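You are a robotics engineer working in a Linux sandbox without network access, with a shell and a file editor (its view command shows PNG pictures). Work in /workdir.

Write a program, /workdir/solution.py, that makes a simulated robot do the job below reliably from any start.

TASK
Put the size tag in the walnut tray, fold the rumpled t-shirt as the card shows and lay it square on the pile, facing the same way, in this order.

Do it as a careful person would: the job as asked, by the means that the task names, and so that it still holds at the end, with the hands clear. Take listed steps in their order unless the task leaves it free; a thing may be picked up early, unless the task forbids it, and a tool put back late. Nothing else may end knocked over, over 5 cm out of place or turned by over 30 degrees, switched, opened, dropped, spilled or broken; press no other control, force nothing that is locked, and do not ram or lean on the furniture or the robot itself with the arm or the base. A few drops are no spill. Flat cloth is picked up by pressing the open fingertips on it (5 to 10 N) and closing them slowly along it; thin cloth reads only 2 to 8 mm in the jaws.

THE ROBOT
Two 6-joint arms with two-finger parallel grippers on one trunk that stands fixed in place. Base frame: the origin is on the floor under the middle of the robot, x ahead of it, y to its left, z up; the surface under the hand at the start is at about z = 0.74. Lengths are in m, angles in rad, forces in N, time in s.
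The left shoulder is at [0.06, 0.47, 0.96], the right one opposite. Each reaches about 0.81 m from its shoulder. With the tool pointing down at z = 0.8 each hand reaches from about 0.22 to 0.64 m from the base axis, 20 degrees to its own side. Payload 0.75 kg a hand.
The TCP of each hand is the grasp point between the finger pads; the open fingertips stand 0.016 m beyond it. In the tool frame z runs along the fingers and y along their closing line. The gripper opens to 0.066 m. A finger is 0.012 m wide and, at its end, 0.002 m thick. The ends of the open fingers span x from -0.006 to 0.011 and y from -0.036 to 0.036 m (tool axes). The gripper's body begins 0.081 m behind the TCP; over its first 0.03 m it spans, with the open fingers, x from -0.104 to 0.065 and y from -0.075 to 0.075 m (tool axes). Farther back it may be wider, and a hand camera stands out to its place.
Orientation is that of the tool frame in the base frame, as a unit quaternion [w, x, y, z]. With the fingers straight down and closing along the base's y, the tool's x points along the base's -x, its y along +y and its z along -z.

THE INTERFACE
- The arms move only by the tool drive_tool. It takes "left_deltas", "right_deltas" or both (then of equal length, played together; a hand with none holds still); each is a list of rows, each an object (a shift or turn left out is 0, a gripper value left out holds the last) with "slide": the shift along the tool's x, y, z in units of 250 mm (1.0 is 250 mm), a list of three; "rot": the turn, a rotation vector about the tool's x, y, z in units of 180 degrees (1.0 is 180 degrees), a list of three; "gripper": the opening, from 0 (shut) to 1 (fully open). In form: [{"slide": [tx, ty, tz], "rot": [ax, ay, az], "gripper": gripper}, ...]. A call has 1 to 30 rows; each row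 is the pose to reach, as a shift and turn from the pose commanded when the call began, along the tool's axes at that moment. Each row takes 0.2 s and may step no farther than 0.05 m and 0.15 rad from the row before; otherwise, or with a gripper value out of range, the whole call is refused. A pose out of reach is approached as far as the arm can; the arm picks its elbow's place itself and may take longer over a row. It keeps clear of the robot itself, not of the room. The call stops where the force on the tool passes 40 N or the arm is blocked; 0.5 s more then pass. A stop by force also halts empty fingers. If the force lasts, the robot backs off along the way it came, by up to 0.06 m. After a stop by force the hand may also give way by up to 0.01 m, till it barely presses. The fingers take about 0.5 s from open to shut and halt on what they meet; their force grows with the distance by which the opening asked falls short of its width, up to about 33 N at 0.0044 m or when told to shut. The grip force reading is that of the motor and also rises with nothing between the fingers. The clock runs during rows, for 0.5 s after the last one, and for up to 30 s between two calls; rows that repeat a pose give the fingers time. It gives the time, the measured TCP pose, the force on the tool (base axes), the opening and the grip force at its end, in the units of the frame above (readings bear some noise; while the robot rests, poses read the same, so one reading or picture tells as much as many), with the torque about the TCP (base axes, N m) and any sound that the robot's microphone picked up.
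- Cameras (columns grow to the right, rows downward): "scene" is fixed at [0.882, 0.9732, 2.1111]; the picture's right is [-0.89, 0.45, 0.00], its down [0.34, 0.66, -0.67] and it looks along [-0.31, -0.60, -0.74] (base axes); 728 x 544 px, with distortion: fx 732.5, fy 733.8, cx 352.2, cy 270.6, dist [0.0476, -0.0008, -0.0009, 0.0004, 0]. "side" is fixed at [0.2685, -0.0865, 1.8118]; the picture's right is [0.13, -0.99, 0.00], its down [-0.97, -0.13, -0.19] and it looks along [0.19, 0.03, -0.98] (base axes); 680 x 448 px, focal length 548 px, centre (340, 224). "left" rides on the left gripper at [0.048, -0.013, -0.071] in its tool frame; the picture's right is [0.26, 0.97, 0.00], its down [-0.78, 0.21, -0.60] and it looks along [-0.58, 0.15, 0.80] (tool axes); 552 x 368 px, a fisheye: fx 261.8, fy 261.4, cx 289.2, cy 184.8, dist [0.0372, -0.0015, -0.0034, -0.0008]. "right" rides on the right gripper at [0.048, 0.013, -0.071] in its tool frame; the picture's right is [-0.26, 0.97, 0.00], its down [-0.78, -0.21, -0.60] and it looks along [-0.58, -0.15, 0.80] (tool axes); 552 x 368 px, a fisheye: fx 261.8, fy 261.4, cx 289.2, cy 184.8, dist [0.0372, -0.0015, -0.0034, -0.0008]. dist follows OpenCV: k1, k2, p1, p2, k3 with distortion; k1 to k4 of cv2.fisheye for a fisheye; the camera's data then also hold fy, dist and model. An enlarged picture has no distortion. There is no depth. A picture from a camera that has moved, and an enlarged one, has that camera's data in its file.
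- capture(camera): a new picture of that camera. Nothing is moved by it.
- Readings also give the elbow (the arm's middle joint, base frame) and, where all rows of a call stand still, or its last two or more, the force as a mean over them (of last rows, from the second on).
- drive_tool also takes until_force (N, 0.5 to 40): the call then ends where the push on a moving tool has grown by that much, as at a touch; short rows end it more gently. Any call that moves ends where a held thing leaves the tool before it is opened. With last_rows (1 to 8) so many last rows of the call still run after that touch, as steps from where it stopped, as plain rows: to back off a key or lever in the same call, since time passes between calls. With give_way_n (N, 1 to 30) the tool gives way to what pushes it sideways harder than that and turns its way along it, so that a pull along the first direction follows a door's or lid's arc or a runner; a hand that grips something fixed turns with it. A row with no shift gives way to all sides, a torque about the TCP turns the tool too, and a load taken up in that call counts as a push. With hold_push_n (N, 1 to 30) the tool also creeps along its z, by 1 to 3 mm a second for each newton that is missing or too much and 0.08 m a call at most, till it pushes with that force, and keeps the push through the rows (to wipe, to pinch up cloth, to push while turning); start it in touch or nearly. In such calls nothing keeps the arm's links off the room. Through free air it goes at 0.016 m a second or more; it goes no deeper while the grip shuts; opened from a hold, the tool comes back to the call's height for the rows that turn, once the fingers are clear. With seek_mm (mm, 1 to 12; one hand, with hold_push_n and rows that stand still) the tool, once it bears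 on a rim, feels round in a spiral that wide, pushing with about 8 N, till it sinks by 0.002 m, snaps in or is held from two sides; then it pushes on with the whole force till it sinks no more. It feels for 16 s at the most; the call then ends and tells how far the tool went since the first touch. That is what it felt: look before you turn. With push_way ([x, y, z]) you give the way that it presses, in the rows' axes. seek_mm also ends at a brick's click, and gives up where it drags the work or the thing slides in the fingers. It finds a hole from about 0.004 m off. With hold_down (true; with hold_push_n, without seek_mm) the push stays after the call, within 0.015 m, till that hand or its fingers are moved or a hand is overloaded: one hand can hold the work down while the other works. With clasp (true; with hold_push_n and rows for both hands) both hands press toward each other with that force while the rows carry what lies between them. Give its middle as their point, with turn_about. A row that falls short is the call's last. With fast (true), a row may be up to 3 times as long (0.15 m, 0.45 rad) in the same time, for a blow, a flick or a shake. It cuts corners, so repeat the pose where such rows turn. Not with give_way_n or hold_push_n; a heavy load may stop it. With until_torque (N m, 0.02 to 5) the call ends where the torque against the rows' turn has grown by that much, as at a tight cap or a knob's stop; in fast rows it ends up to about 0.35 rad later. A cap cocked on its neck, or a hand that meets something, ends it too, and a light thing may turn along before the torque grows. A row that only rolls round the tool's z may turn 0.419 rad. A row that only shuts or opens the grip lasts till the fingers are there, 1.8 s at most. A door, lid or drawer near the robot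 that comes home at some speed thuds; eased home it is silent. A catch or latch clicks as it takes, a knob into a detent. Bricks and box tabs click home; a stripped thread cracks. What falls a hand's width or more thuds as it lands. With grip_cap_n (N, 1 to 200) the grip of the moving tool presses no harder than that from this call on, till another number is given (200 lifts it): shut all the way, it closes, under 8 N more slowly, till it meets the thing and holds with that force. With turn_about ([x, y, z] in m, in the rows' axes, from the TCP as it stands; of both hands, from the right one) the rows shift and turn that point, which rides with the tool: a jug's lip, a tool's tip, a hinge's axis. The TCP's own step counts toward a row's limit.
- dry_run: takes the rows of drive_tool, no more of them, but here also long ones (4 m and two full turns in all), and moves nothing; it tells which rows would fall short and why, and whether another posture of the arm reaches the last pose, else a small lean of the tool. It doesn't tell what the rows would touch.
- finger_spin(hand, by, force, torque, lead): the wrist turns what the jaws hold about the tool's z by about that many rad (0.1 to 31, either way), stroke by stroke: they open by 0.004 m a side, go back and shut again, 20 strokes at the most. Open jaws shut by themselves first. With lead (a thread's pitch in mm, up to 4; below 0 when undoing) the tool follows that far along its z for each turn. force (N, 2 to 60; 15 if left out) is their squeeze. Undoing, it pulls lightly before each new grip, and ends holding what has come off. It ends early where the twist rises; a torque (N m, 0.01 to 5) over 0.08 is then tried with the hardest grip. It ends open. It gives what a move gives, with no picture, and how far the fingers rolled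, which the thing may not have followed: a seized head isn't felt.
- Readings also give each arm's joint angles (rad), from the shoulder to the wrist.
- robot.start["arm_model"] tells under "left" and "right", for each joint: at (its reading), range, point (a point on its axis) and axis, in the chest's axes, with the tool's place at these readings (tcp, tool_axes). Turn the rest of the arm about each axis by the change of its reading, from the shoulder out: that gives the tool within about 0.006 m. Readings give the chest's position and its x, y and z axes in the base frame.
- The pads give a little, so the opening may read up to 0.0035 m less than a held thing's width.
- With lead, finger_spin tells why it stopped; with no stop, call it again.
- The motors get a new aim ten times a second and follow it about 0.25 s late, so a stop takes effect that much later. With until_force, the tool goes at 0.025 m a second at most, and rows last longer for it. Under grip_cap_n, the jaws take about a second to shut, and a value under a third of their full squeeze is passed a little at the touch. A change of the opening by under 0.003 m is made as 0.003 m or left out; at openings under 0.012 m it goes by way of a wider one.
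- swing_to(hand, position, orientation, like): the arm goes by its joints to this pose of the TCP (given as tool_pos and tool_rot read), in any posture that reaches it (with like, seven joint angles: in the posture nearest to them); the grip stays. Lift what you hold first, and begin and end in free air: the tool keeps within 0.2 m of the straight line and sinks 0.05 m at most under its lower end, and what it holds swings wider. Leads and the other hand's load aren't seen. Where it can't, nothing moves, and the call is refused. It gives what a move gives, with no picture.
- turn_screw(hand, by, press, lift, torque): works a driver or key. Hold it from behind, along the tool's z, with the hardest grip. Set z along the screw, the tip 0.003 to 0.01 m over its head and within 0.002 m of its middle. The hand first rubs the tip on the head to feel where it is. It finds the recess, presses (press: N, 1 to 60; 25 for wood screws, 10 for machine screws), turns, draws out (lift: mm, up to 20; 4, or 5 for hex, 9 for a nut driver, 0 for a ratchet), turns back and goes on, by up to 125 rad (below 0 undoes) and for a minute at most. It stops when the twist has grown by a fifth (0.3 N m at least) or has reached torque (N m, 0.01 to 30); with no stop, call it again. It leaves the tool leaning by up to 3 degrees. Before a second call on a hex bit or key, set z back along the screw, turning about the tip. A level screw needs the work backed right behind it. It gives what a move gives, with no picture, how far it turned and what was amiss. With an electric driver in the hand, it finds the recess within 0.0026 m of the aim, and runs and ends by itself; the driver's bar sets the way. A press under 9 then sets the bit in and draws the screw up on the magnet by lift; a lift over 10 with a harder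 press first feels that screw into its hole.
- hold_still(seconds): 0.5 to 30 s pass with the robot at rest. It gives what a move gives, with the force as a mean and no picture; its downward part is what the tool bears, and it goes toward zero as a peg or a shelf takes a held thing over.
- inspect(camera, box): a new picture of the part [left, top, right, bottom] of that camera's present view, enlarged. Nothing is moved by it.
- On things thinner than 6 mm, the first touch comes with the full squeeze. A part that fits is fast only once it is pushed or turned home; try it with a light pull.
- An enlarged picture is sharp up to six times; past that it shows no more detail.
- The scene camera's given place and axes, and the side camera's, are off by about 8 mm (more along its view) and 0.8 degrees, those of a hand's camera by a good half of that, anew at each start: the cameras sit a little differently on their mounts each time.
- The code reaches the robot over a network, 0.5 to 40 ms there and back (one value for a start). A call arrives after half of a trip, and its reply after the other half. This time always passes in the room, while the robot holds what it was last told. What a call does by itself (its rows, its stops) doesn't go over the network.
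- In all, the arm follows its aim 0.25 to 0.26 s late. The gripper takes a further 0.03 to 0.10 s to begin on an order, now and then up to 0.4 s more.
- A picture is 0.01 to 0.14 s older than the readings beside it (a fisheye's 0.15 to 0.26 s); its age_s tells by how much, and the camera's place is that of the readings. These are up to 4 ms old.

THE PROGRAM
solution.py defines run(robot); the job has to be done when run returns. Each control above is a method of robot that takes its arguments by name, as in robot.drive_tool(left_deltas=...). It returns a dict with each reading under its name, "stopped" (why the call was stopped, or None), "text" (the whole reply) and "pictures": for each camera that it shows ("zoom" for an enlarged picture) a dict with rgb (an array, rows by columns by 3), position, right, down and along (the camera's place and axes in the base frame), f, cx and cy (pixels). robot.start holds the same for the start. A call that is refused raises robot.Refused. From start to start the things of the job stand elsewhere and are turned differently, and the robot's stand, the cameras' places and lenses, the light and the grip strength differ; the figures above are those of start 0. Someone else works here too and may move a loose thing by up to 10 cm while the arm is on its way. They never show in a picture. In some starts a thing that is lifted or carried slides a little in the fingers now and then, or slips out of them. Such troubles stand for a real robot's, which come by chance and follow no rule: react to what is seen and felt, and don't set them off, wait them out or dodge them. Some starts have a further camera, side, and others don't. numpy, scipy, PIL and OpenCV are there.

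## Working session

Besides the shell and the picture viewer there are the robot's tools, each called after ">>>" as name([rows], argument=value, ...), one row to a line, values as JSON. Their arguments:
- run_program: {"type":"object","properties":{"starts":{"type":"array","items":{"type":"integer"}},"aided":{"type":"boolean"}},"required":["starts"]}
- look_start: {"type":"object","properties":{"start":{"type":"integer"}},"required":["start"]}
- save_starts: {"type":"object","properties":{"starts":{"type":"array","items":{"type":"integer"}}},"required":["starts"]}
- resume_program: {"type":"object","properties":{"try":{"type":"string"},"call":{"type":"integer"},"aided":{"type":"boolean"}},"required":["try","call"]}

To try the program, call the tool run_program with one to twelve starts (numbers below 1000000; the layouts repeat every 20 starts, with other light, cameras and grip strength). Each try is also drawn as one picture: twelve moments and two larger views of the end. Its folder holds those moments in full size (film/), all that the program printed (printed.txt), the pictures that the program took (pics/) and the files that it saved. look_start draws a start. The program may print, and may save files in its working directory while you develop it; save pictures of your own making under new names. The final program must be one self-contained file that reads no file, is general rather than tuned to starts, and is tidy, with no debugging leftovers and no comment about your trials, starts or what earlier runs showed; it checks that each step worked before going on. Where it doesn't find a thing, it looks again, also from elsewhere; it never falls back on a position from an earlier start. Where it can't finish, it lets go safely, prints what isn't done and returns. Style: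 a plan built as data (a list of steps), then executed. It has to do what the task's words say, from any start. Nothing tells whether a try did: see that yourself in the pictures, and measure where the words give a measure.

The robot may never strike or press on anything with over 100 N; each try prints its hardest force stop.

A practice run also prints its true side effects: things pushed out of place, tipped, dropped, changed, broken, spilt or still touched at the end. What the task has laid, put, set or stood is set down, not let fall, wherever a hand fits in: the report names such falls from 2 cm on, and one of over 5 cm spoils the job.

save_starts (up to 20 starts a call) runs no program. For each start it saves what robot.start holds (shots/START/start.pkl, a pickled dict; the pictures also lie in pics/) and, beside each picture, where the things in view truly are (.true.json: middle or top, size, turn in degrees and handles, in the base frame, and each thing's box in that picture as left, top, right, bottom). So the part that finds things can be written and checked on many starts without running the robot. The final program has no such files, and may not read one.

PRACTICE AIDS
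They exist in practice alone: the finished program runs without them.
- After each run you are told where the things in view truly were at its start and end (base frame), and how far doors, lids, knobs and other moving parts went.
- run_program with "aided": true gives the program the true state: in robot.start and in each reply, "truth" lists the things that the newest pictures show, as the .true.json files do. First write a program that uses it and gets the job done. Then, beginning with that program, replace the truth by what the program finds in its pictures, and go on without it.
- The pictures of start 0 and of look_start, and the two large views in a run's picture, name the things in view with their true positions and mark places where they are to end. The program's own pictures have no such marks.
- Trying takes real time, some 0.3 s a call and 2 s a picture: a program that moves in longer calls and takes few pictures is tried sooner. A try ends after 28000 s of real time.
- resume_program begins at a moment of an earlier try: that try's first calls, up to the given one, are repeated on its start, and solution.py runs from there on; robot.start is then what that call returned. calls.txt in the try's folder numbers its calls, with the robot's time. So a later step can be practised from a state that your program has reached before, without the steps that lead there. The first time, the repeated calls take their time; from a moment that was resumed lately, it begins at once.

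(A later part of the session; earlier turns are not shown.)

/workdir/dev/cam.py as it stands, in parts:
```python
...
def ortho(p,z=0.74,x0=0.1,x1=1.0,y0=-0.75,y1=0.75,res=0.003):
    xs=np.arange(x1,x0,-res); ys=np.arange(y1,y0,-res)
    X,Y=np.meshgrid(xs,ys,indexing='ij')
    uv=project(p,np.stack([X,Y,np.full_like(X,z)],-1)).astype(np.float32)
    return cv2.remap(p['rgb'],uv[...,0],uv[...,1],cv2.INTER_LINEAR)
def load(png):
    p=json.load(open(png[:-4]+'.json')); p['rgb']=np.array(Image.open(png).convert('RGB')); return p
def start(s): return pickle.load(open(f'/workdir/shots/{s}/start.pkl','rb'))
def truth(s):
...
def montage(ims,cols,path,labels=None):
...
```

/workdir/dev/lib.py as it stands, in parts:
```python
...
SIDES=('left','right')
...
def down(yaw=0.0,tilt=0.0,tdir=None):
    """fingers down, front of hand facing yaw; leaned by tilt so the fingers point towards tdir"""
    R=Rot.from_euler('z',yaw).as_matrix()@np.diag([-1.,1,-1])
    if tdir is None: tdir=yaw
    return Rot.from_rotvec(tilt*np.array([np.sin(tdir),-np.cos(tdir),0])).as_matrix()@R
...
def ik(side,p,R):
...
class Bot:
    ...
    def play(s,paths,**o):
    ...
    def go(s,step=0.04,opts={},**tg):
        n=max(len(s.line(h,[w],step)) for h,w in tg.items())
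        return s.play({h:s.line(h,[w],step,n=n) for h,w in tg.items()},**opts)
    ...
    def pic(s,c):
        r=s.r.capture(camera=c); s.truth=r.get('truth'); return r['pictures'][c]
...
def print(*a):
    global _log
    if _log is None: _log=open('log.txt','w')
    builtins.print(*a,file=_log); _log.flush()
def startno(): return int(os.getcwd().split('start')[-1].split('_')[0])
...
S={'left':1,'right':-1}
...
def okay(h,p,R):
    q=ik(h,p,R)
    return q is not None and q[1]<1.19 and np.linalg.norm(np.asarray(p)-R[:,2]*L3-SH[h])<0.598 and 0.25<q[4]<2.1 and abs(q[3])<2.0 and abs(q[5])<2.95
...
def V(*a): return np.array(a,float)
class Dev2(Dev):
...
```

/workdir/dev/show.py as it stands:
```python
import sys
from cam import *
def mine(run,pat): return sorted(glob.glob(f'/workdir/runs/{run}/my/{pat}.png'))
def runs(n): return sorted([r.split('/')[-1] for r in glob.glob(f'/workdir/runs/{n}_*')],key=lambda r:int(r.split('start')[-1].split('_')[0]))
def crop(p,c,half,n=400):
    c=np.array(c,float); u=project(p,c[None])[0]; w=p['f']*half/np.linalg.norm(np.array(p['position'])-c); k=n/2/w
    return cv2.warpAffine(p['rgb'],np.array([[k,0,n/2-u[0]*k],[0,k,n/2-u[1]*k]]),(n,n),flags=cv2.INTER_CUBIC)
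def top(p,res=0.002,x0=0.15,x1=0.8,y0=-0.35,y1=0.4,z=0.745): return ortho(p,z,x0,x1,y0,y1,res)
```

```bash
cd /workdir/dev; cat ../runs/009_start20/log.txt ../runs/010_start13/log.txt | cut -c1-260; python3 - <<'EOF'
from show import *
ims=[]
for r in ['009_start20','010_start13']:
    ims.append(top(load(mine(r,'*begin_side')[0]),0.0014,0.17,0.74,-0.3,0.3))
    ims.append(crop(load(mine(r,'*hang_scene')[0]),[0.28,0,1.0],0.33,410))
    ims.append(top(load(mine(r,'*pass3_side')[0]),0.0014,0.17,0.74,-0.3,0.3))
montage(ims,3,'../v/a.png')
EOF
```

```text
/workdir/runs/009_start20 ['stopped', 'text', 'clock', 'left_tool_pos', 'left_tool_rot', 'left_force', 'left_ft_torque', 'left_opening', 'left_finger_force', 'left_joint angles', 'left_elbow', 'right_tool_pos', 'right_tool_rot', 'right_force', 'right_ft_torque
begin t 25.5 own [[0.27, -0.127, 0.742], [0.276, 0.156, 0.742], [0.589, 0.196, 0.746], [0.546, -0.178, 0.759]] neck [0.641, -0.053, 0.742] open 0.8 top 0.769
press left t 31.5 p [0.6268 0.0717 0.7615] err [0.0048 0.0015 0.0098] rerr [-0.4  0.3  0.6] F [-14.4, 11.2, 11.5] open 0.04 gf 0.2
press right t 31.5 p [ 0.5814 -0.1605  0.7616] err [0.0022 0.0067 0.0101] rerr [ 0.5 -0.3  0.2] F [4.2, 2.8, 8.6] open 0.04 gf 0.1
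pinch left t 32.4 p [0.6275 0.0684 0.7616] err [ 0.0055 -0.0018  0.0099] rerr [-0.9 -0.4  0.2] F [1.8, -2.6, 5.4] open 0.0017 gf 33.2
pinch right t 32.4 p [ 0.5795 -0.1566  0.7604] err [0.0003 0.0106 0.0089] rerr [ 0.8 -0.6  0.7] F [6.8, 6.0, 8.2] open 0.0026 gf 33.1
hang t 36.2 own [[0.179, -0.141, 0.797], [0.185, 0.154, 0.799], [0.276, 0.087, 1.092], [0.252, -0.161, 1.066]] neck [0.288, 0.005, 1.157] open 0.23 top 1.183
laid left t 41.1 p [0.6168 0.1147 0.7609] err [-0.0032 -0.0053  0.0039] rerr [-0.1  0.4 -0.1] F [-10.1, 6.0, 4.7] open 0.0017 gf 33.1
laid right t 41.1 p [ 0.6191 -0.1148  0.7637] err [-0.0009  0.0052  0.0067] rerr [0.3 0.4 0.2] F [-10.5, -5.9, 6.7] open 0.0026 gf 33.1
pass3 t 46.0 own [[0.244, -0.176, 0.742], [0.224, 0.134, 0.742], [0.566, 0.149, 0.741], [0.53, -0.193, 0.746]] neck [0.659, 0.004, 0.742] open 0.88 top 0.772
end 176.49618291854858
/workdir/runs/010_start13 ['stopped', 'text', 'clock', 'left_tool_pos', 'left_tool_rot', 'left_force', 'left_ft_torque', 'left_opening', 'left_finger_force', 'left_joint angles', 'left_elbow', 'right_tool_pos', 'right_tool_rot', 'right_force', 'right_ft_torque
begin t 25.3 own [[0.306, -0.154, 0.75], [0.259, 0.143, 0.742], [0.487, 0.168, 0.741], [0.535, -0.238, 0.747]] neck [0.621, 0.001, 0.742] open 0.8 top 0.775
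press left t 31.1 p [0.5804 0.1173 0.7601] err [ 0.0019 -0.0051  0.0083] rerr [-0.7 -0.  -0. ] F [-1.5, 1.0, 6.2] open 0.0398 gf 0.0
press right t 31.1 p [ 0.5849 -0.1186  0.7581] err [0.0034 0.0026 0.0062] rerr [ 0.7 -0.2 -0.2] F [6.0, 2.2, 6.4] open 0.04 gf 0.1
pinch left t 36.6 p [0.5781 0.1128 0.759 ] err [-0.0004 -0.0096  0.0072] rerr [-0.9 -0.4 -0.1] F [-6.0, 2.1, 4.6] open 0.0024 gf 9.9
pinch right t 36.6 p [ 0.5816 -0.1137  0.7583] err [0.0001 0.0075 0.0064] rerr [ 0.6 -0.2  0.4] F [-3.4, -1.5, 5.2] open 0.004 gf 9.9
hang t 40.1 own [[0.182, -0.176, 0.816], [0.192, 0.115, 0.793], [0.223, 0.176, 1.06], [0.252, -0.133, 1.061]] neck [0.289, -0.004, 1.166] open 0.23 top 1.185
laid left t 44.7 p [0.6188 0.1144 0.7609] err [-0.0012 -0.0056  0.0039] rerr [-0.3  0.4 -0.2] F [0.5, -0.9, 1.9] open 0.0022 gf 9.1
laid right t 44.7 p [ 0.6152 -0.1159  0.7603] err [-0.0048  0.0041  0.0033] rerr [0.2 0.8 0.2] F [-7.8, -4.1, 3.6] open 0.004 gf 8.6
pass3 t 49.5 own [[0.247, -0.163, 0.75], [0.245, 0.111, 0.743], [0.524, 0.205, 0.741], [0.521, -0.151, 0.741]] neck [0.656, -0.005, 0.742] open 0.86 top 0.777
end 149.64708876609802
```

View /workdir/v/a.png

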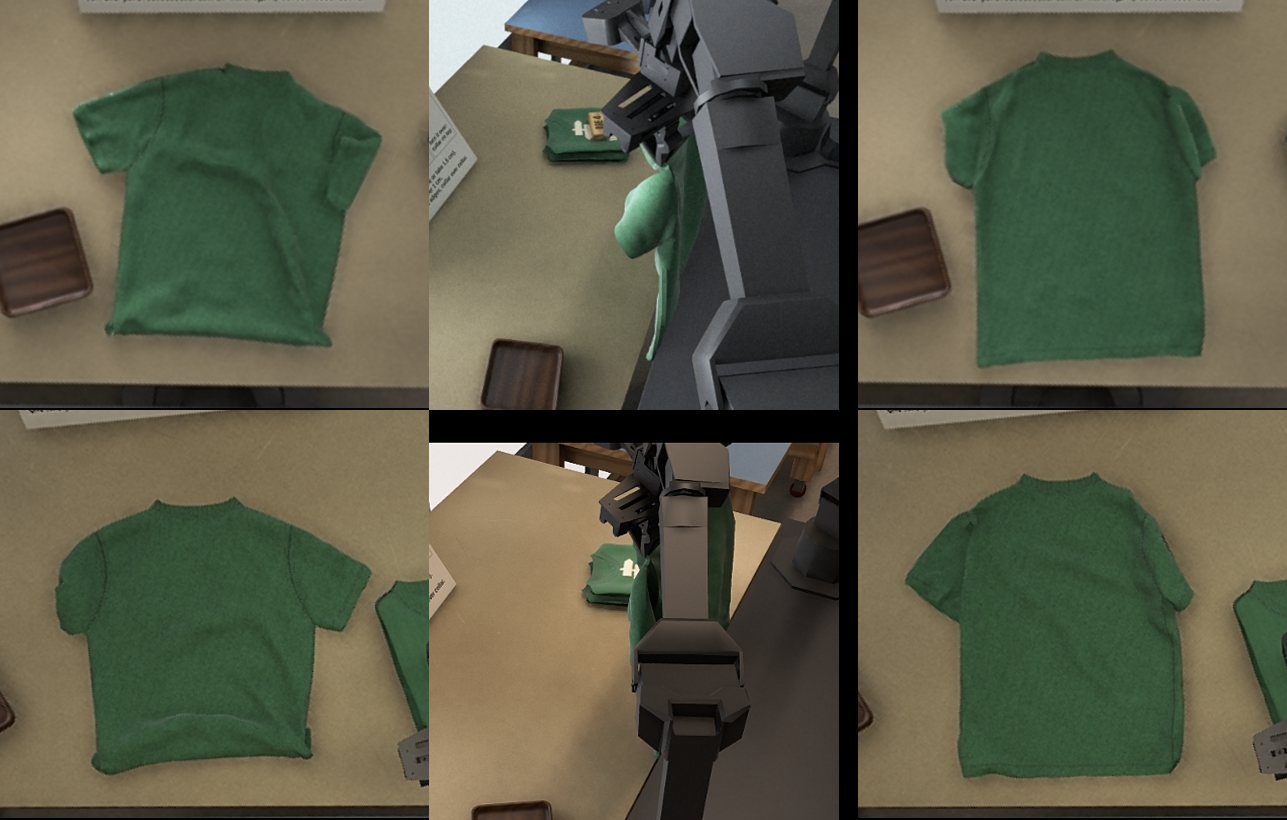

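```bash
cd /workdir/dev; python3 - <<'EOF'
from show import *
np.set_printoptions(precision=2,suppress=True,linewidth=200)
for s in range(20):
    st=start(s); P=st['pictures']; T=truth(s)
    print(s,'scene',np.array(P['scene']['position']),np.array(P['scene']['along']),round(P['scene']['f']),P['scene']['rgb'].shape[:2],'side',np.array(P['side']['position']) if 'side' in P else None,'tray',np.array(T['walnut tray']['centre'][:2]),'pile',np.array(T['top']['centre'][:2]),T['top']['yaw']+90,'heap',np.array(T['rumpled green t-shirt']['centre'][:2]))
ims=[ortho(start(s)['pictures']['scene'],0.74,0.1,0.95,-0.7,0.6,0.004) for s in range(20)]
montage(ims,4,'../v/a.png',list(range(20)))
EOF
```

```text
0 scene [0.88 0.97 2.11] [-0.31 -0.6  -0.74] 732 (544, 728) side [ 0.27 -0.09  1.81] tray [0.37 0.25] pile [ 0.5  -0.41] 24.0 heap [0.36 0.04]
1 scene [0.41 0.7  1.6 ] [ 0.05 -0.57 -0.82] 564 (544, 728) side [0.22 0.23 2.16] tray [0.46 0.41] pile [ 0.45 -0.29] -5.0 heap [0.5  0.16]
2 scene [0.73 0.63 1.58] [-0.37 -0.56 -0.74] 581 (544, 728) side [0.1  0.9  1.11] tray [0.44 0.4 ] pile [ 0.42 -0.31] 31.0 heap [0.44 0.09]
3 scene [0.48 1.13 1.64] [-0.1  -0.78 -0.61] 732 (544, 728) side [0.69 0.17 1.81] tray [0.35 0.36] pile [ 0.41 -0.26] -23.0 heap [0.36 0.06]
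4 scene [0.19 0.55 1.58] [ 0.31 -0.53 -0.79] 520 (544, 728) side [ 0.37 -0.04  1.82] tray [0.5  0.34] pile [ 0.57 -0.34] -5.0 heap [0.56 0.1 ]
5 scene [-0.39 -1.18  1.87] [ 0.47  0.64 -0.61] 732 (544, 728) side [ 0.13 -0.13  1.76] tray [0.34 0.18] pile [ 0.45 -0.44] -19.0 heap [ 0.49 -0.13]
6 scene [ 0.28 -1.03  1.69] [ 0.1   0.76 -0.64] 732 (544, 728) side [ 0.25 -0.15  1.82] tray [0.41 0.28] pile [ 0.39 -0.36] -6.0 heap [ 0.41 -0.03]
7 scene [0.27 0.58 1.65] [ 0.17 -0.53 -0.83] 465 (544, 728) side [0.18 0.   1.84] tray [0.42 0.36] pile [ 0.51 -0.4 ] 27.0 heap [0.49 0.07]
8 scene [ 0.35 -0.73  1.44] [ 0.09  0.74 -0.67] 612 (544, 728) side [ 0.21 -0.05  1.81] tray [0.35 0.35] pile [ 0.53 -0.36] -1.0 heap [0.44 0.09]Traceback (most recent call last):
  File "<stdin>", line 5, in <module>
KeyError: 'walnut tray'
```

View /workdir/v/a.png

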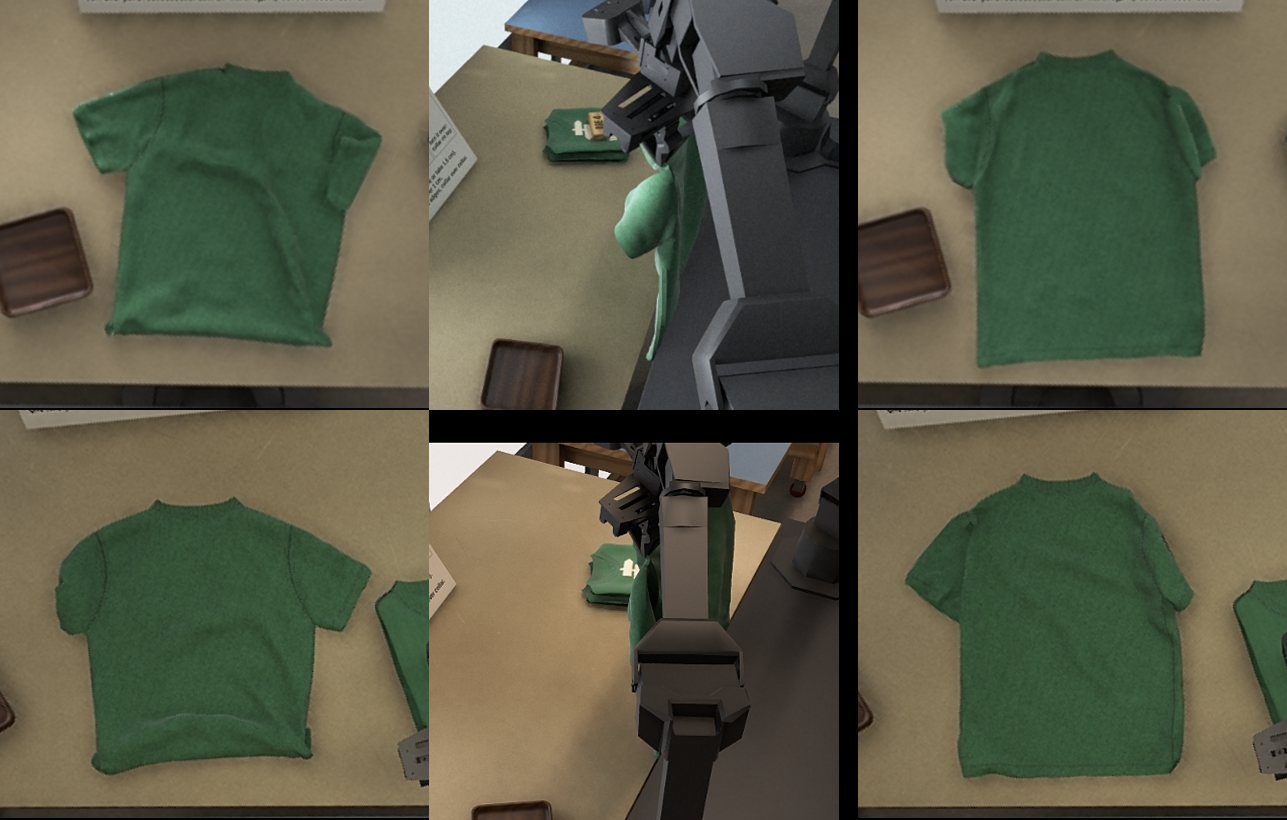

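```bash
cd /workdir/dev; python3 - <<'EOF'
from show import *
np.set_printoptions(precision=2,suppress=True,linewidth=200)
for s in range(9,20):
    st=start(s); P=st['pictures']; T=truth(s)
    print(s,'scene',np.array(P['scene']['position']),np.array(P['scene']['along']),round(P['scene']['f']),'side',np.array(P['side']['position']) if 'side' in P else None,'tray',np.array(T.get('walnut tray',{'centre':[0,0]})['centre'][:2]),'pile',np.array(T['top']['centre'][:2]),T['top']['yaw']+90,'heap',np.array(T['rumpled green t-shirt']['centre'][:2]))
ims=[ortho(start(s)['pictures']['scene'],0.74,0.1,0.95,-0.7,0.6,0.004) for s in range(20)]
montage(ims,4,'../v/a.png',list(range(20)))
EOF
```

```text
9 scene [0.33 1.09 1.64] [ 0.18 -0.76 -0.62] 716 side [ 0.1  -0.1   2.14] tray [0 0] pile [ 0.55 -0.41] -20.0 heap [0.58 0.06]Traceback (most recent call last):
  File "<stdin>", line 5, in <module>
KeyError: 'top'
```

View /workdir/v/a.png

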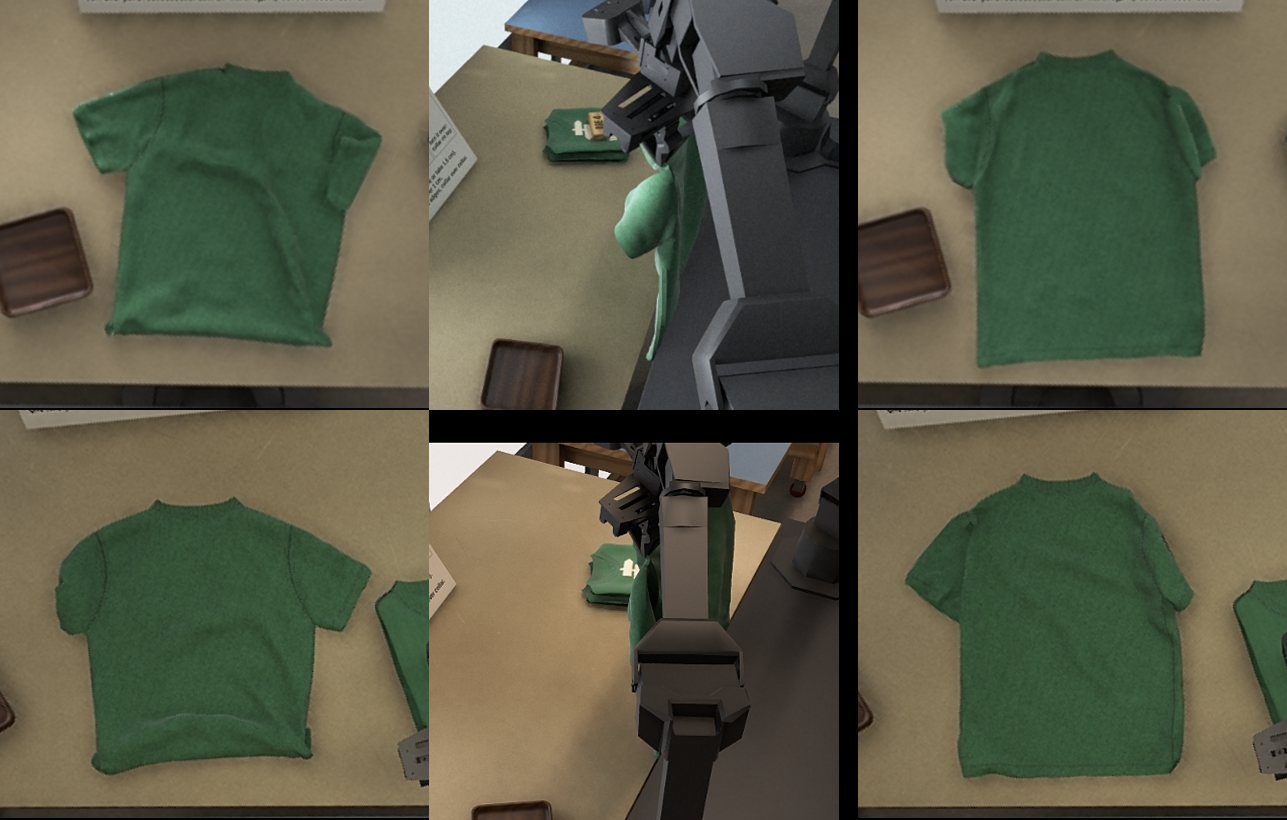

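```bash
cd /workdir/dev; python3 - <<'EOF'
from show import *
np.set_printoptions(precision=2,suppress=True,linewidth=200)
for s in range(10,20):
    st=start(s); P=st['pictures']; T=truth(s); g=lambda n:np.array(T.get(n,{'centre':[0,0]})['centre'][:2])
    print(s,'scene',np.array(P['scene']['position']),np.array(P['scene']['along']),round(P['scene']['f']),'side',np.array(P['side']['position']) if 'side' in P else None,'tray',g('walnut tray'),'pile',g('top'),g('bottom'),'heap',g('rumpled green t-shirt'))
ims=[ortho(start(s)['pictures']['scene'],0.74,0.1,0.95,-0.7,0.6,0.004) for s in range(20)]
montage(ims,4,'../v/a.png',list(range(20)))
EOF
```

```text
10 scene [0.35 0.62 1.51] [ 0.12 -0.68 -0.73] 542 side [ 0.36 -0.03  1.82] tray [0.4  0.24] pile [0 0] [0 0] heap [ 0.55 -0.03]
11 scene [0.3  0.79 1.46] [ 0.12 -0.72 -0.69] 516 side [ 0.21 -0.03  1.83] tray [0.42 0.41] pile [ 0.39 -0.34] [ 0.4  -0.34] heap [0.4  0.12]
12 scene [-0.4  -0.47  1.61] [ 0.68  0.43 -0.59] 732 side [ 0.54 -0.26  1.74] tray [0.53 0.26] pile [ 0.46 -0.32] [ 0.47 -0.31] heap [ 0.53 -0.02]
13 scene [-0.02  0.88  1.75] [ 0.3  -0.62 -0.73] 732 side [ 0.07 -0.3   2.12] tray [0.34 0.34] pile [ 0.42 -0.37] [ 0.43 -0.36] heap [0.48 0.09]
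14 scene [0.3  0.78 1.91] [ 0.15 -0.55 -0.82] 732 side [ 0.49 -0.12  2.18] tray [0.41 0.28] pile [ 0.48 -0.27] [ 0.49 -0.27] heap [0.46 0.02]
15 scene [ 0.35 -0.73  1.41] [ 0.07  0.77 -0.64] 677 side [ 0.11 -0.16  1.74] tray [0.36 0.28] pile [ 0.41 -0.28] [ 0.42 -0.28] heap [0.42 0.1 ]
16 scene [-0.04 -1.2   1.56] [ 0.4   0.75 -0.53] 732 side [ 0.16 -0.18  1.85] tray [0.45 0.21] pile [ 0.4  -0.53] [ 0.41 -0.53] heap [ 0.52 -0.1 ]
17 scene [-0.38 -0.85  2.18] [ 0.47  0.45 -0.76] 732 side [ 0.14 -0.27  1.76] tray [0.37 0.09] pile [ 0.49 -0.46] [ 0.5  -0.46] heap [ 0.55 -0.07]
18 scene [ 0.03 -0.51  1.6 ] [ 0.36  0.5  -0.79] 658 side [0.25 0.06 1.8 ] tray [0.35 0.25] pile [ 0.48 -0.42] [ 0.49 -0.42] heap [ 0.39 -0.08]
19 scene [-0.36 -1.53  2.24] [ 0.36  0.69 -0.63] 732 side [ 0.35 -0.04  1.83] tray [0.43 0.32] pile [ 0.51 -0.41] [ 0.52 -0.4 ] heap [ 0.53 -0.  ]
```

View /workdir/v/a.png

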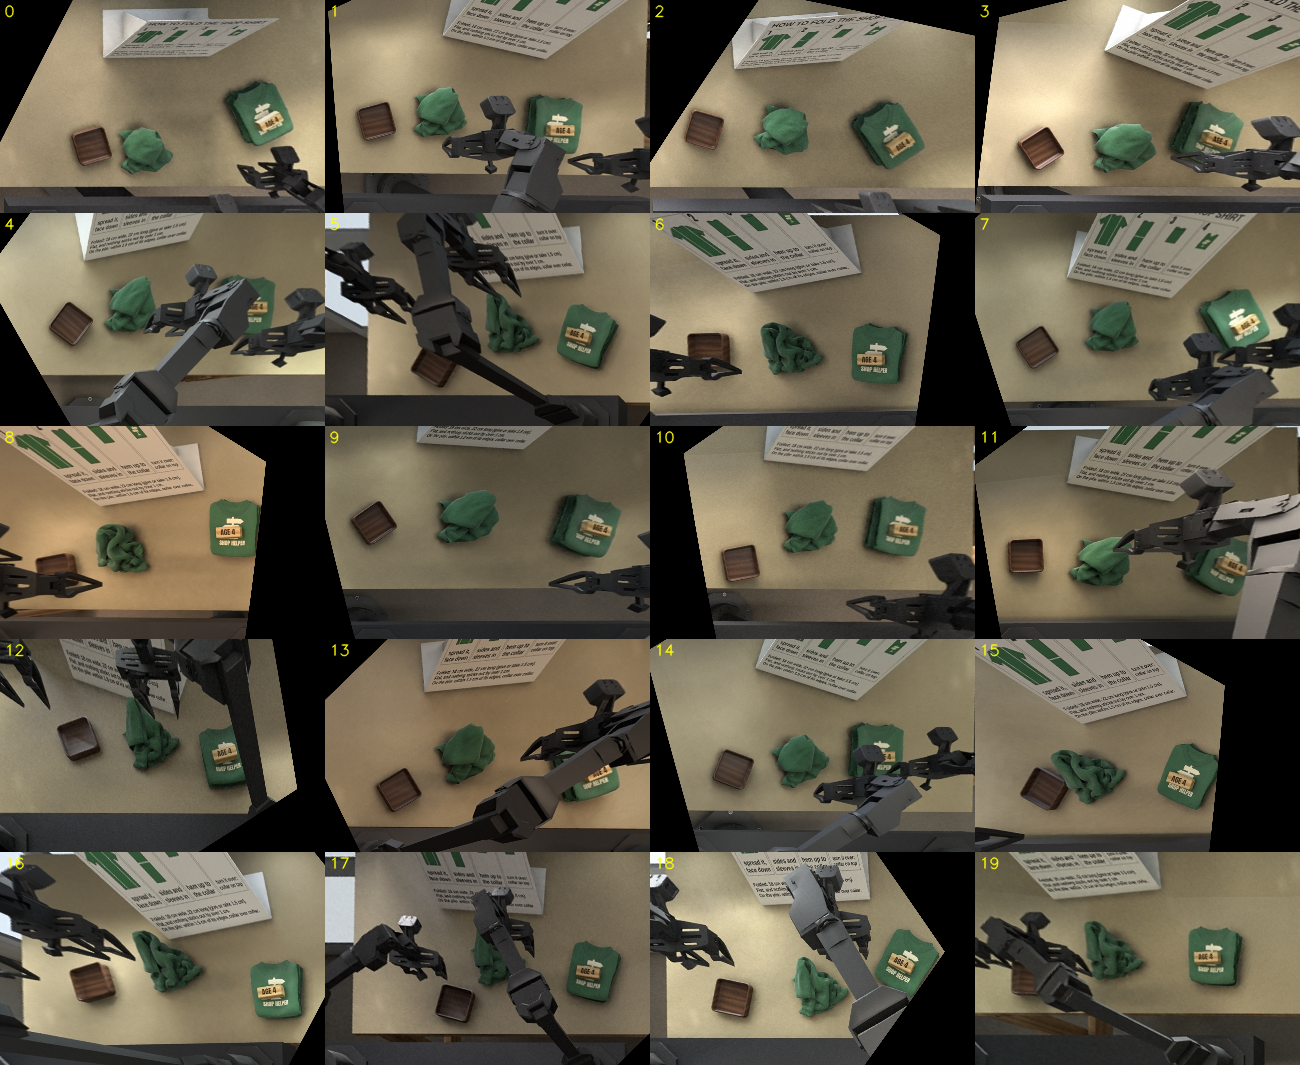

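```bash
cd /workdir; cat > solution.py <<'EOF'
import sys; sys.path.insert(0,'/workdir/dev')
from lib import *
import pickle
def run(robot):
    b=Dev2(robot); T0=time.time(); K=startno(); D=[]
    poses=[(0.24,0.36,1.0,-0.3,0.1),(0.22,0.40,1.10,-0.5,-0.4),(0.30,0.30,1.10,-0.7,-0.5),(0.33,0.20,1.05,-0.8,-0.5),(0.30,0.14,1.0,-0.9,-0.3),(0.30,0.14,0.93,-0.3,0.0),(0.40,0.14,0.93,-0.6,0.0),(0.50,0.14,0.93,-0.6,0.4),(0.42,0.2,0.93,-1.2,0.0),(0.35,0.35,0.93,-0.2,-0.3),(0.30,0.35,0.95,0.3,0.0),(0.28,0.30,1.05,-0.4,-0.2),(0.24,0.36,1.0,-0.3,0.1)]
    for k,(x,y,z,yaw,tilt) in enumerate(poses):
        tg={}
        for h in SIDES:
            p=V(x,S[h]*y,z); tg[h]=(p,down(yaw*S[h],tilt),1)
            if not okay(h,*tg[h][:2]): print('not ok',k,h,ik(h,*tg[h][:2]))
        b.go(**tg); b.play({h:[(*b.cmd[h],1)] for h in SIDES})
        rec={'read':{k2:v for k2,v in b.last.items() if k2 not in('pictures','text','truth')},'pics':{},'truth':{}}
        for c in SIDES+(('scene','side') if k in (0,5,7) else ()):
            if c not in robot.start['pictures']: continue
            rec['pics'][c]=b.pic(c); rec['truth'][c]=b.truth
        D.append(rec)
    pickle.dump(D,open('data.pkl','wb'))
    print('end',time.time()-T0)
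EOF
```

```text
(no output)
```

>>> run_program(starts=[0,6,12,27,33,18], aided=true)

```text
start 0: the program ran to its end; ended at 30 s after 58 calls; force stops 0; side effects: none; picture: runs/011_start0/film.png
truly, at the start (base frame, m): size tag middle [0.476, -0.416, 0.791], turned -61.0 degrees; walnut tray top [0.371, 0.249, 0.745], turned -74.0 degrees; rumpled green t-shirt middle [0.363, 0.039, 0.773], its own corners (two of the hem, then the upper outer ends) [[0.317, -0.043, 0.742], [0.282, 0.13, 0.745], [0.353, 0.107, 0.741], [0.368, 0.018, 0.741]], the middle of its top edge [0.375, 0.106, 0.742], 18% lying open; folded green t-shirt middle [0.501, -0.411, 0.771], turned -66.0 degrees; folded green t-shirt middle [0.508, -0.404, 0.75], turned -68.0 degrees; walnut tray middle [0.371, 0.249, 0.751], turned -74.0 degrees
truly, at the end (base frame, m): size tag middle [0.476, -0.416, 0.791], turned -61.0 degrees; walnut tray top [0.371, 0.249, 0.745], turned -74.0 degrees; rumpled green t-shirt middle [0.363, 0.039, 0.773], its own corners (two of the hem, then the upper outer ends) [[0.317, -0.043, 0.742], [0.282, 0.13, 0.745], [0.353, 0.107, 0.741], [0.368, 0.018, 0.741]], the middle of its top edge [0.375, 0.106, 0.742], 18% lying open; walnut tray middle [0.371, 0.249, 0.751], turned -74.0 degrees; folded green t-shirt middle [0.501, -0.411, 0.771], turned -66.0 degrees; folded green t-shirt middle [0.508, -0.404, 0.75], turned -68.0 degrees

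start 6: the program ran to its end; ended at 31 s after 58 calls; force stops 0; side effects: none; picture: runs/011_start6/film.png
truly, at the start (base frame, m): size tag middle [0.363, -0.355, 0.791], turned -92.0 degrees; walnut tray top [0.411, 0.28, 0.745], turned -89.0 degrees; rumpled green t-shirt middle [0.414, -0.03, 0.773], its own corners (two of the hem, then the upper outer ends) [[0.36, -0.107, 0.742], [0.342, 0.068, 0.745], [0.41, 0.039, 0.741], [0.416, -0.051, 0.741]], the middle of its top edge [0.432, 0.035, 0.742], 19% lying open; walnut tray middle [0.411, 0.28, 0.751], turned -89.0 degrees; folded green t-shirt middle [0.387, -0.363, 0.771], turned -96.0 degrees; folded green t-shirt middle [0.397, -0.366, 0.75], turned -99.0 degrees
truly, at the end (base frame, m): size tag middle [0.363, -0.355, 0.791], turned -92.0 degrees; walnut tray top [0.411, 0.28, 0.745], turned -89.0 degrees; rumpled green t-shirt middle [0.414, -0.03, 0.773], its own corners (two of the hem, then the upper outer ends) [[0.36, -0.107, 0.742], [0.342, 0.068, 0.745], [0.41, 0.039, 0.741], [0.416, -0.051, 0.741]], the middle of its top edge [0.432, 0.035, 0.742], 19% lying open; folded green t-shirt middle [0.387, -0.363, 0.771], turned -96.0 degrees; folded green t-shirt middle [0.397, -0.366, 0.75], turned -99.0 degrees; walnut tray middle [0.411, 0.28, 0.751], turned -89.0 degrees

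start 12: the program ran to its end; ended at 30 s after 58 calls; force stops 0; side effects: none; picture: runs/011_start12/film.png
truly, at the start (base frame, m): size tag middle [0.434, -0.321, 0.791], turned -75.0 degrees; walnut tray top [0.531, 0.261, 0.745], turned -69.0 degrees; rumpled green t-shirt middle [0.53, -0.016, 0.773], its own corners (two of the hem, then the upper outer ends) [[0.508, -0.108, 0.742], [0.428, 0.05, 0.745], [0.503, 0.047, 0.741], [0.54, -0.035, 0.741]], the middle of its top edge [0.524, 0.052, 0.742], 19% lying open; folded green t-shirt middle [0.459, -0.321, 0.771], turned -80.0 degrees; folded green t-shirt middle [0.47, -0.309, 0.75], turned -82.0 degrees; walnut tray middle [0.531, 0.261, 0.751], turned -69.0 degrees
truly, at the end (base frame, m): size tag middle [0.434, -0.321, 0.791], turned -75.0 degrees; walnut tray top [0.531, 0.261, 0.745], turned -69.0 degrees; rumpled green t-shirt middle [0.53, -0.016, 0.773], its own corners (two of the hem, then the upper outer ends) [[0.508, -0.108, 0.742], [0.428, 0.05, 0.745], [0.503, 0.047, 0.741], [0.54, -0.035, 0.741]], the middle of its top edge [0.524, 0.052, 0.742], 19% lying open; folded green t-shirt middle [0.459, -0.321, 0.771], turned -80.0 degrees; folded green t-shirt middle [0.47, -0.309, 0.75], turned -82.0 degrees; walnut tray middle [0.531, 0.261, 0.751], turned -69.0 degrees

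start 27: the program ran to its end; ended at 31 s after 58 calls; force stops 0; side effects: none; picture: runs/011_start27/film.png
truly, at the start (base frame, m): size tag middle [0.484, -0.407, 0.791], turned -59.0 degrees; walnut tray top [0.416, 0.365, 0.745], turned -57.0 degrees; rumpled green t-shirt middle [0.49, 0.068, 0.773], its own corners (two of the hem, then the upper outer ends) [[0.425, -0.001, 0.742], [0.433, 0.175, 0.745], [0.496, 0.136, 0.741], [0.489, 0.046, 0.741]], the middle of its top edge [0.518, 0.129, 0.742], 18% lying open; folded green t-shirt middle [0.509, -0.4, 0.771], turned -63.0 degrees; folded green t-shirt middle [0.515, -0.396, 0.75], turned -66.0 degrees; walnut tray middle [0.416, 0.365, 0.751], turned -57.0 degrees; folding card middle [0.745, 0.013, 0.873], turned -102.0 degrees
truly, at the end (base frame, m): size tag middle [0.484, -0.407, 0.791], turned -59.0 degrees; walnut tray top [0.416, 0.365, 0.745], turned -57.0 degrees; rumpled green t-shirt middle [0.49, 0.068, 0.773], its own corners (two of the hem, then the upper outer ends) [[0.425, -0.001, 0.742], [0.433, 0.175, 0.745], [0.496, 0.136, 0.741], [0.489, 0.046, 0.741]], the middle of its top edge [0.518, 0.129, 0.742], 18% lying open; walnut tray middle [0.416, 0.365, 0.751], turned -57.0 degrees; folded green t-shirt middle [0.509, -0.4, 0.771], turned -63.0 degrees; folded green t-shirt middle [0.515, -0.396, 0.75], turned -66.0 degrees

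start 33: the program ran to its end; ended at 31 s after 58 calls; force stops 0; side effects: none; picture: runs/011_start33/film.png
truly, at the start (base frame, m): size tag middle [0.394, -0.37, 0.791], turned -67.0 degrees; walnut tray top [0.341, 0.335, 0.745], turned -58.0 degrees; rumpled green t-shirt middle [0.482, 0.085, 0.773], its own corners (two of the hem, then the upper outer ends) [[0.461, -0.008, 0.742], [0.379, 0.149, 0.745], [0.454, 0.147, 0.741], [0.493, 0.066, 0.741]], the middle of its top edge [0.476, 0.152, 0.742], 18% lying open; walnut tray middle [0.341, 0.335, 0.751], turned -58.0 degrees; folded green t-shirt middle [0.419, -0.367, 0.771], turned -72.0 degrees; folded green t-shirt middle [0.428, -0.357, 0.75], turned -74.0 degrees
truly, at the end (base frame, m): size tag middle [0.394, -0.37, 0.791], turned -67.0 degrees; walnut tray top [0.341, 0.335, 0.745], turned -58.0 degrees; rumpled green t-shirt middle [0.482, 0.085, 0.773], its own corners (two of the hem, then the upper outer ends) [[0.461, -0.008, 0.742], [0.379, 0.149, 0.745], [0.454, 0.147, 0.741], [0.493, 0.066, 0.741]], the middle of its top edge [0.476, 0.152, 0.742], 18% lying open; walnut tray middle [0.341, 0.335, 0.751], turned -58.0 degrees; folded green t-shirt middle [0.419, -0.367, 0.771], turned -72.0 degrees; folded green t-shirt middle [0.428, -0.357, 0.75], turned -74.0 degrees

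start 18: the program ran to its end; ended at 31 s after 58 calls; force stops 0; side effects: none; picture: runs/011_start18/film.png
truly, at the start (base frame, m): size tag middle [0.459, -0.404, 0.791], turned -115.0 degrees; walnut tray top [0.346, 0.251, 0.745], turned -102.0 degrees; rumpled green t-shirt middle [0.386, -0.077, 0.773], its own corners (two of the hem, then the upper outer ends) [[0.356, -0.167, 0.742], [0.29, -0.003, 0.745], [0.364, -0.012, 0.741], [0.395, -0.097, 0.741]], the middle of its top edge [0.386, -0.01, 0.742], 18% lying open; folded green t-shirt middle [0.477, -0.421, 0.771], turned -120.0 degrees; folded green t-shirt middle [0.486, -0.418, 0.75], turned -123.0 degrees; walnut tray middle [0.346, 0.251, 0.751], turned -102.0 degrees
truly, at the end (base frame, m): size tag middle [0.459, -0.404, 0.791], turned -115.0 degrees; walnut tray top [0.346, 0.251, 0.745], turned -102.0 degrees; rumpled green t-shirt middle [0.386, -0.077, 0.773], its own corners (two of the hem, then the upper outer ends) [[0.356, -0.167, 0.742], [0.29, -0.003, 0.745], [0.364, -0.012, 0.741], [0.395, -0.097, 0.741]], the middle of its top edge [0.386, -0.01, 0.742], 18% lying open; walnut tray middle [0.346, 0.251, 0.751], turned -102.0 degrees; folded green t-shirt middle [0.477, -0.421, 0.771], turned -120.0 degrees; folded green t-shirt middle [0.486, -0.418, 0.75], turned -123.0 degrees
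```

```bash
cd /workdir/dev; cat ../runs/011_start0/log.txt; python3 - <<'EOF'
from show import *
D=pickle.load(open('../runs/011_start0/data.pkl','rb'))
ims=[D[k]['pics'][h]['rgb'] for k in (0,2,3,6) for h in ('left','right')]
ims=[cv2.resize(i,None,fx=0.8,fy=0.8,interpolation=cv2.INTER_AREA) for i in ims]
montage(ims,3,'../v/a.png',[f'{k} {h}' for k in (0,2,3,6) for h in ('left','right')])
print({k:v for k,v in D[0]['pics']['left'].items() if k!='rgb'})
EOF
```

```text
not ok 2 left [ 0.6369  0.1034  1.3896 -0.0361  2.1475 -0.0751]
not ok 2 right [ 0.6369  0.1034  1.3896 -0.0361  2.1475 -0.0751]
not ok 3 left [ 0.7883  0.4243  1.0904 -0.0066  2.1269 -0.0137]
not ok 3 right [ 0.7883  0.4243  1.0904 -0.0066  2.1269 -0.0137]
end 75.95048880577087
{'position': array([0.1839, 0.3631, 1.0668]), 'right': array([ 0.0384,  0.9988, -0.0311]), 'down': array([ 0.7416, -0.0076,  0.6708]), 'along': array([ 0.6697, -0.0488, -0.741 ]), 'f': 261.8, 'cx': 289.2, 'cy': 184.8, 'fy': 261.4, 'dist': array([ 0.0372, -0.0015, -0.0034, -0.0008]), 'model': 'fisheye', 'age_s': 0.197}
```

View /workdir/v/a.png

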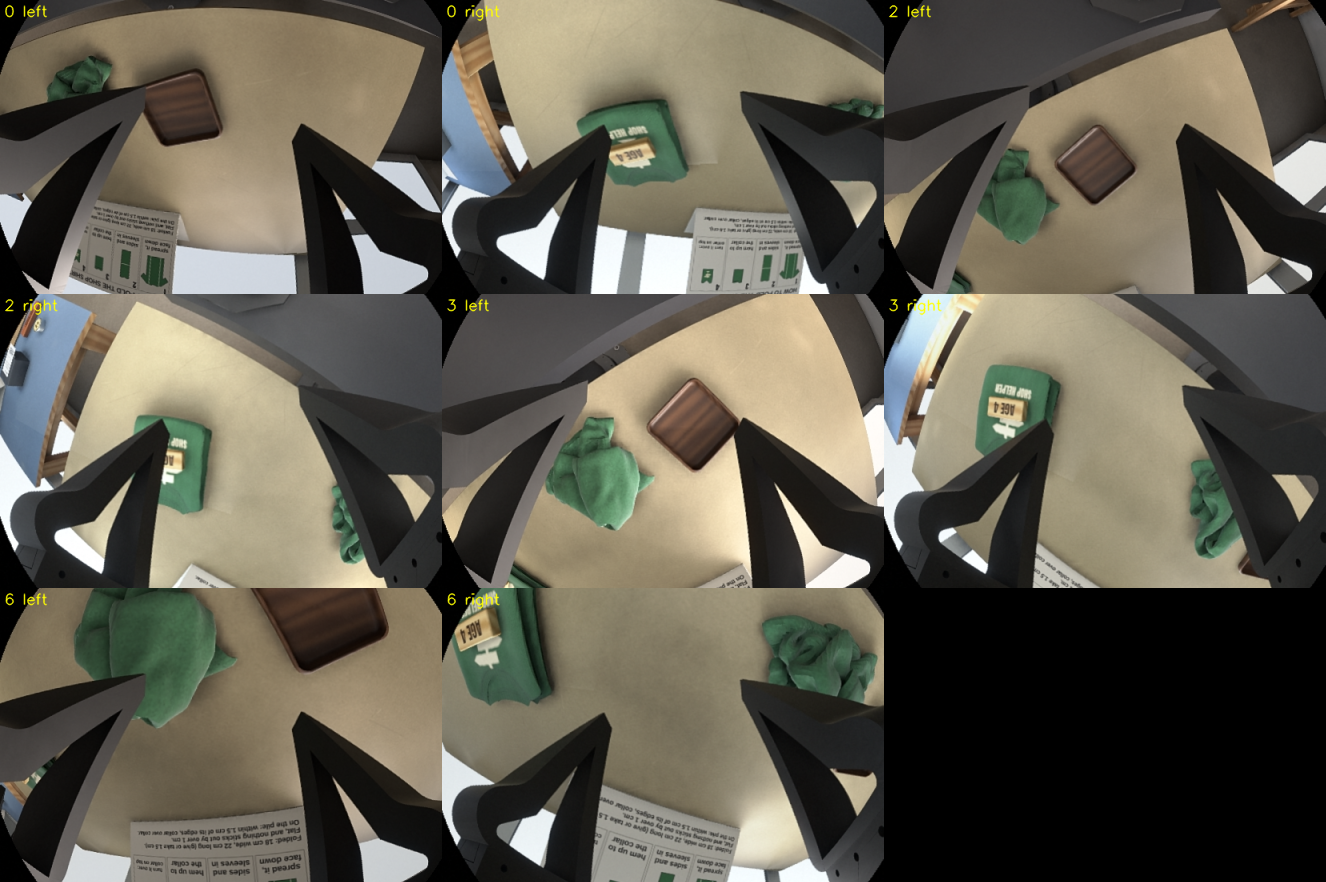

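```bash
cd /workdir/dev; python3 - <<'EOF'
from show import *
ims=[];L=[]
for r in ['011_start0','011_start6']:
  D=pickle.load(open(f'../runs/{r}/data.pkl','rb'))
  for k,c in [(0,'scene'),(0,'side'),(1,'right'),(3,'right')]:
    o=ortho(D[k]['pics'][c],0.74,0.17,0.72,-0.4,0.1,0.0015).astype(np.float32).mean(2)+5
    l=np.log(o); hp=cv2.GaussianBlur(l,(0,0),1.5)-cv2.GaussianBlur(l,(0,0),8)
    ims.append(np.clip(128+hp*5000,0,255).astype(np.uint8)); L.append(f'{k} {c}')
montage(ims,4,'../v/a.png',L)
EOF
```

```text
(no output)
```

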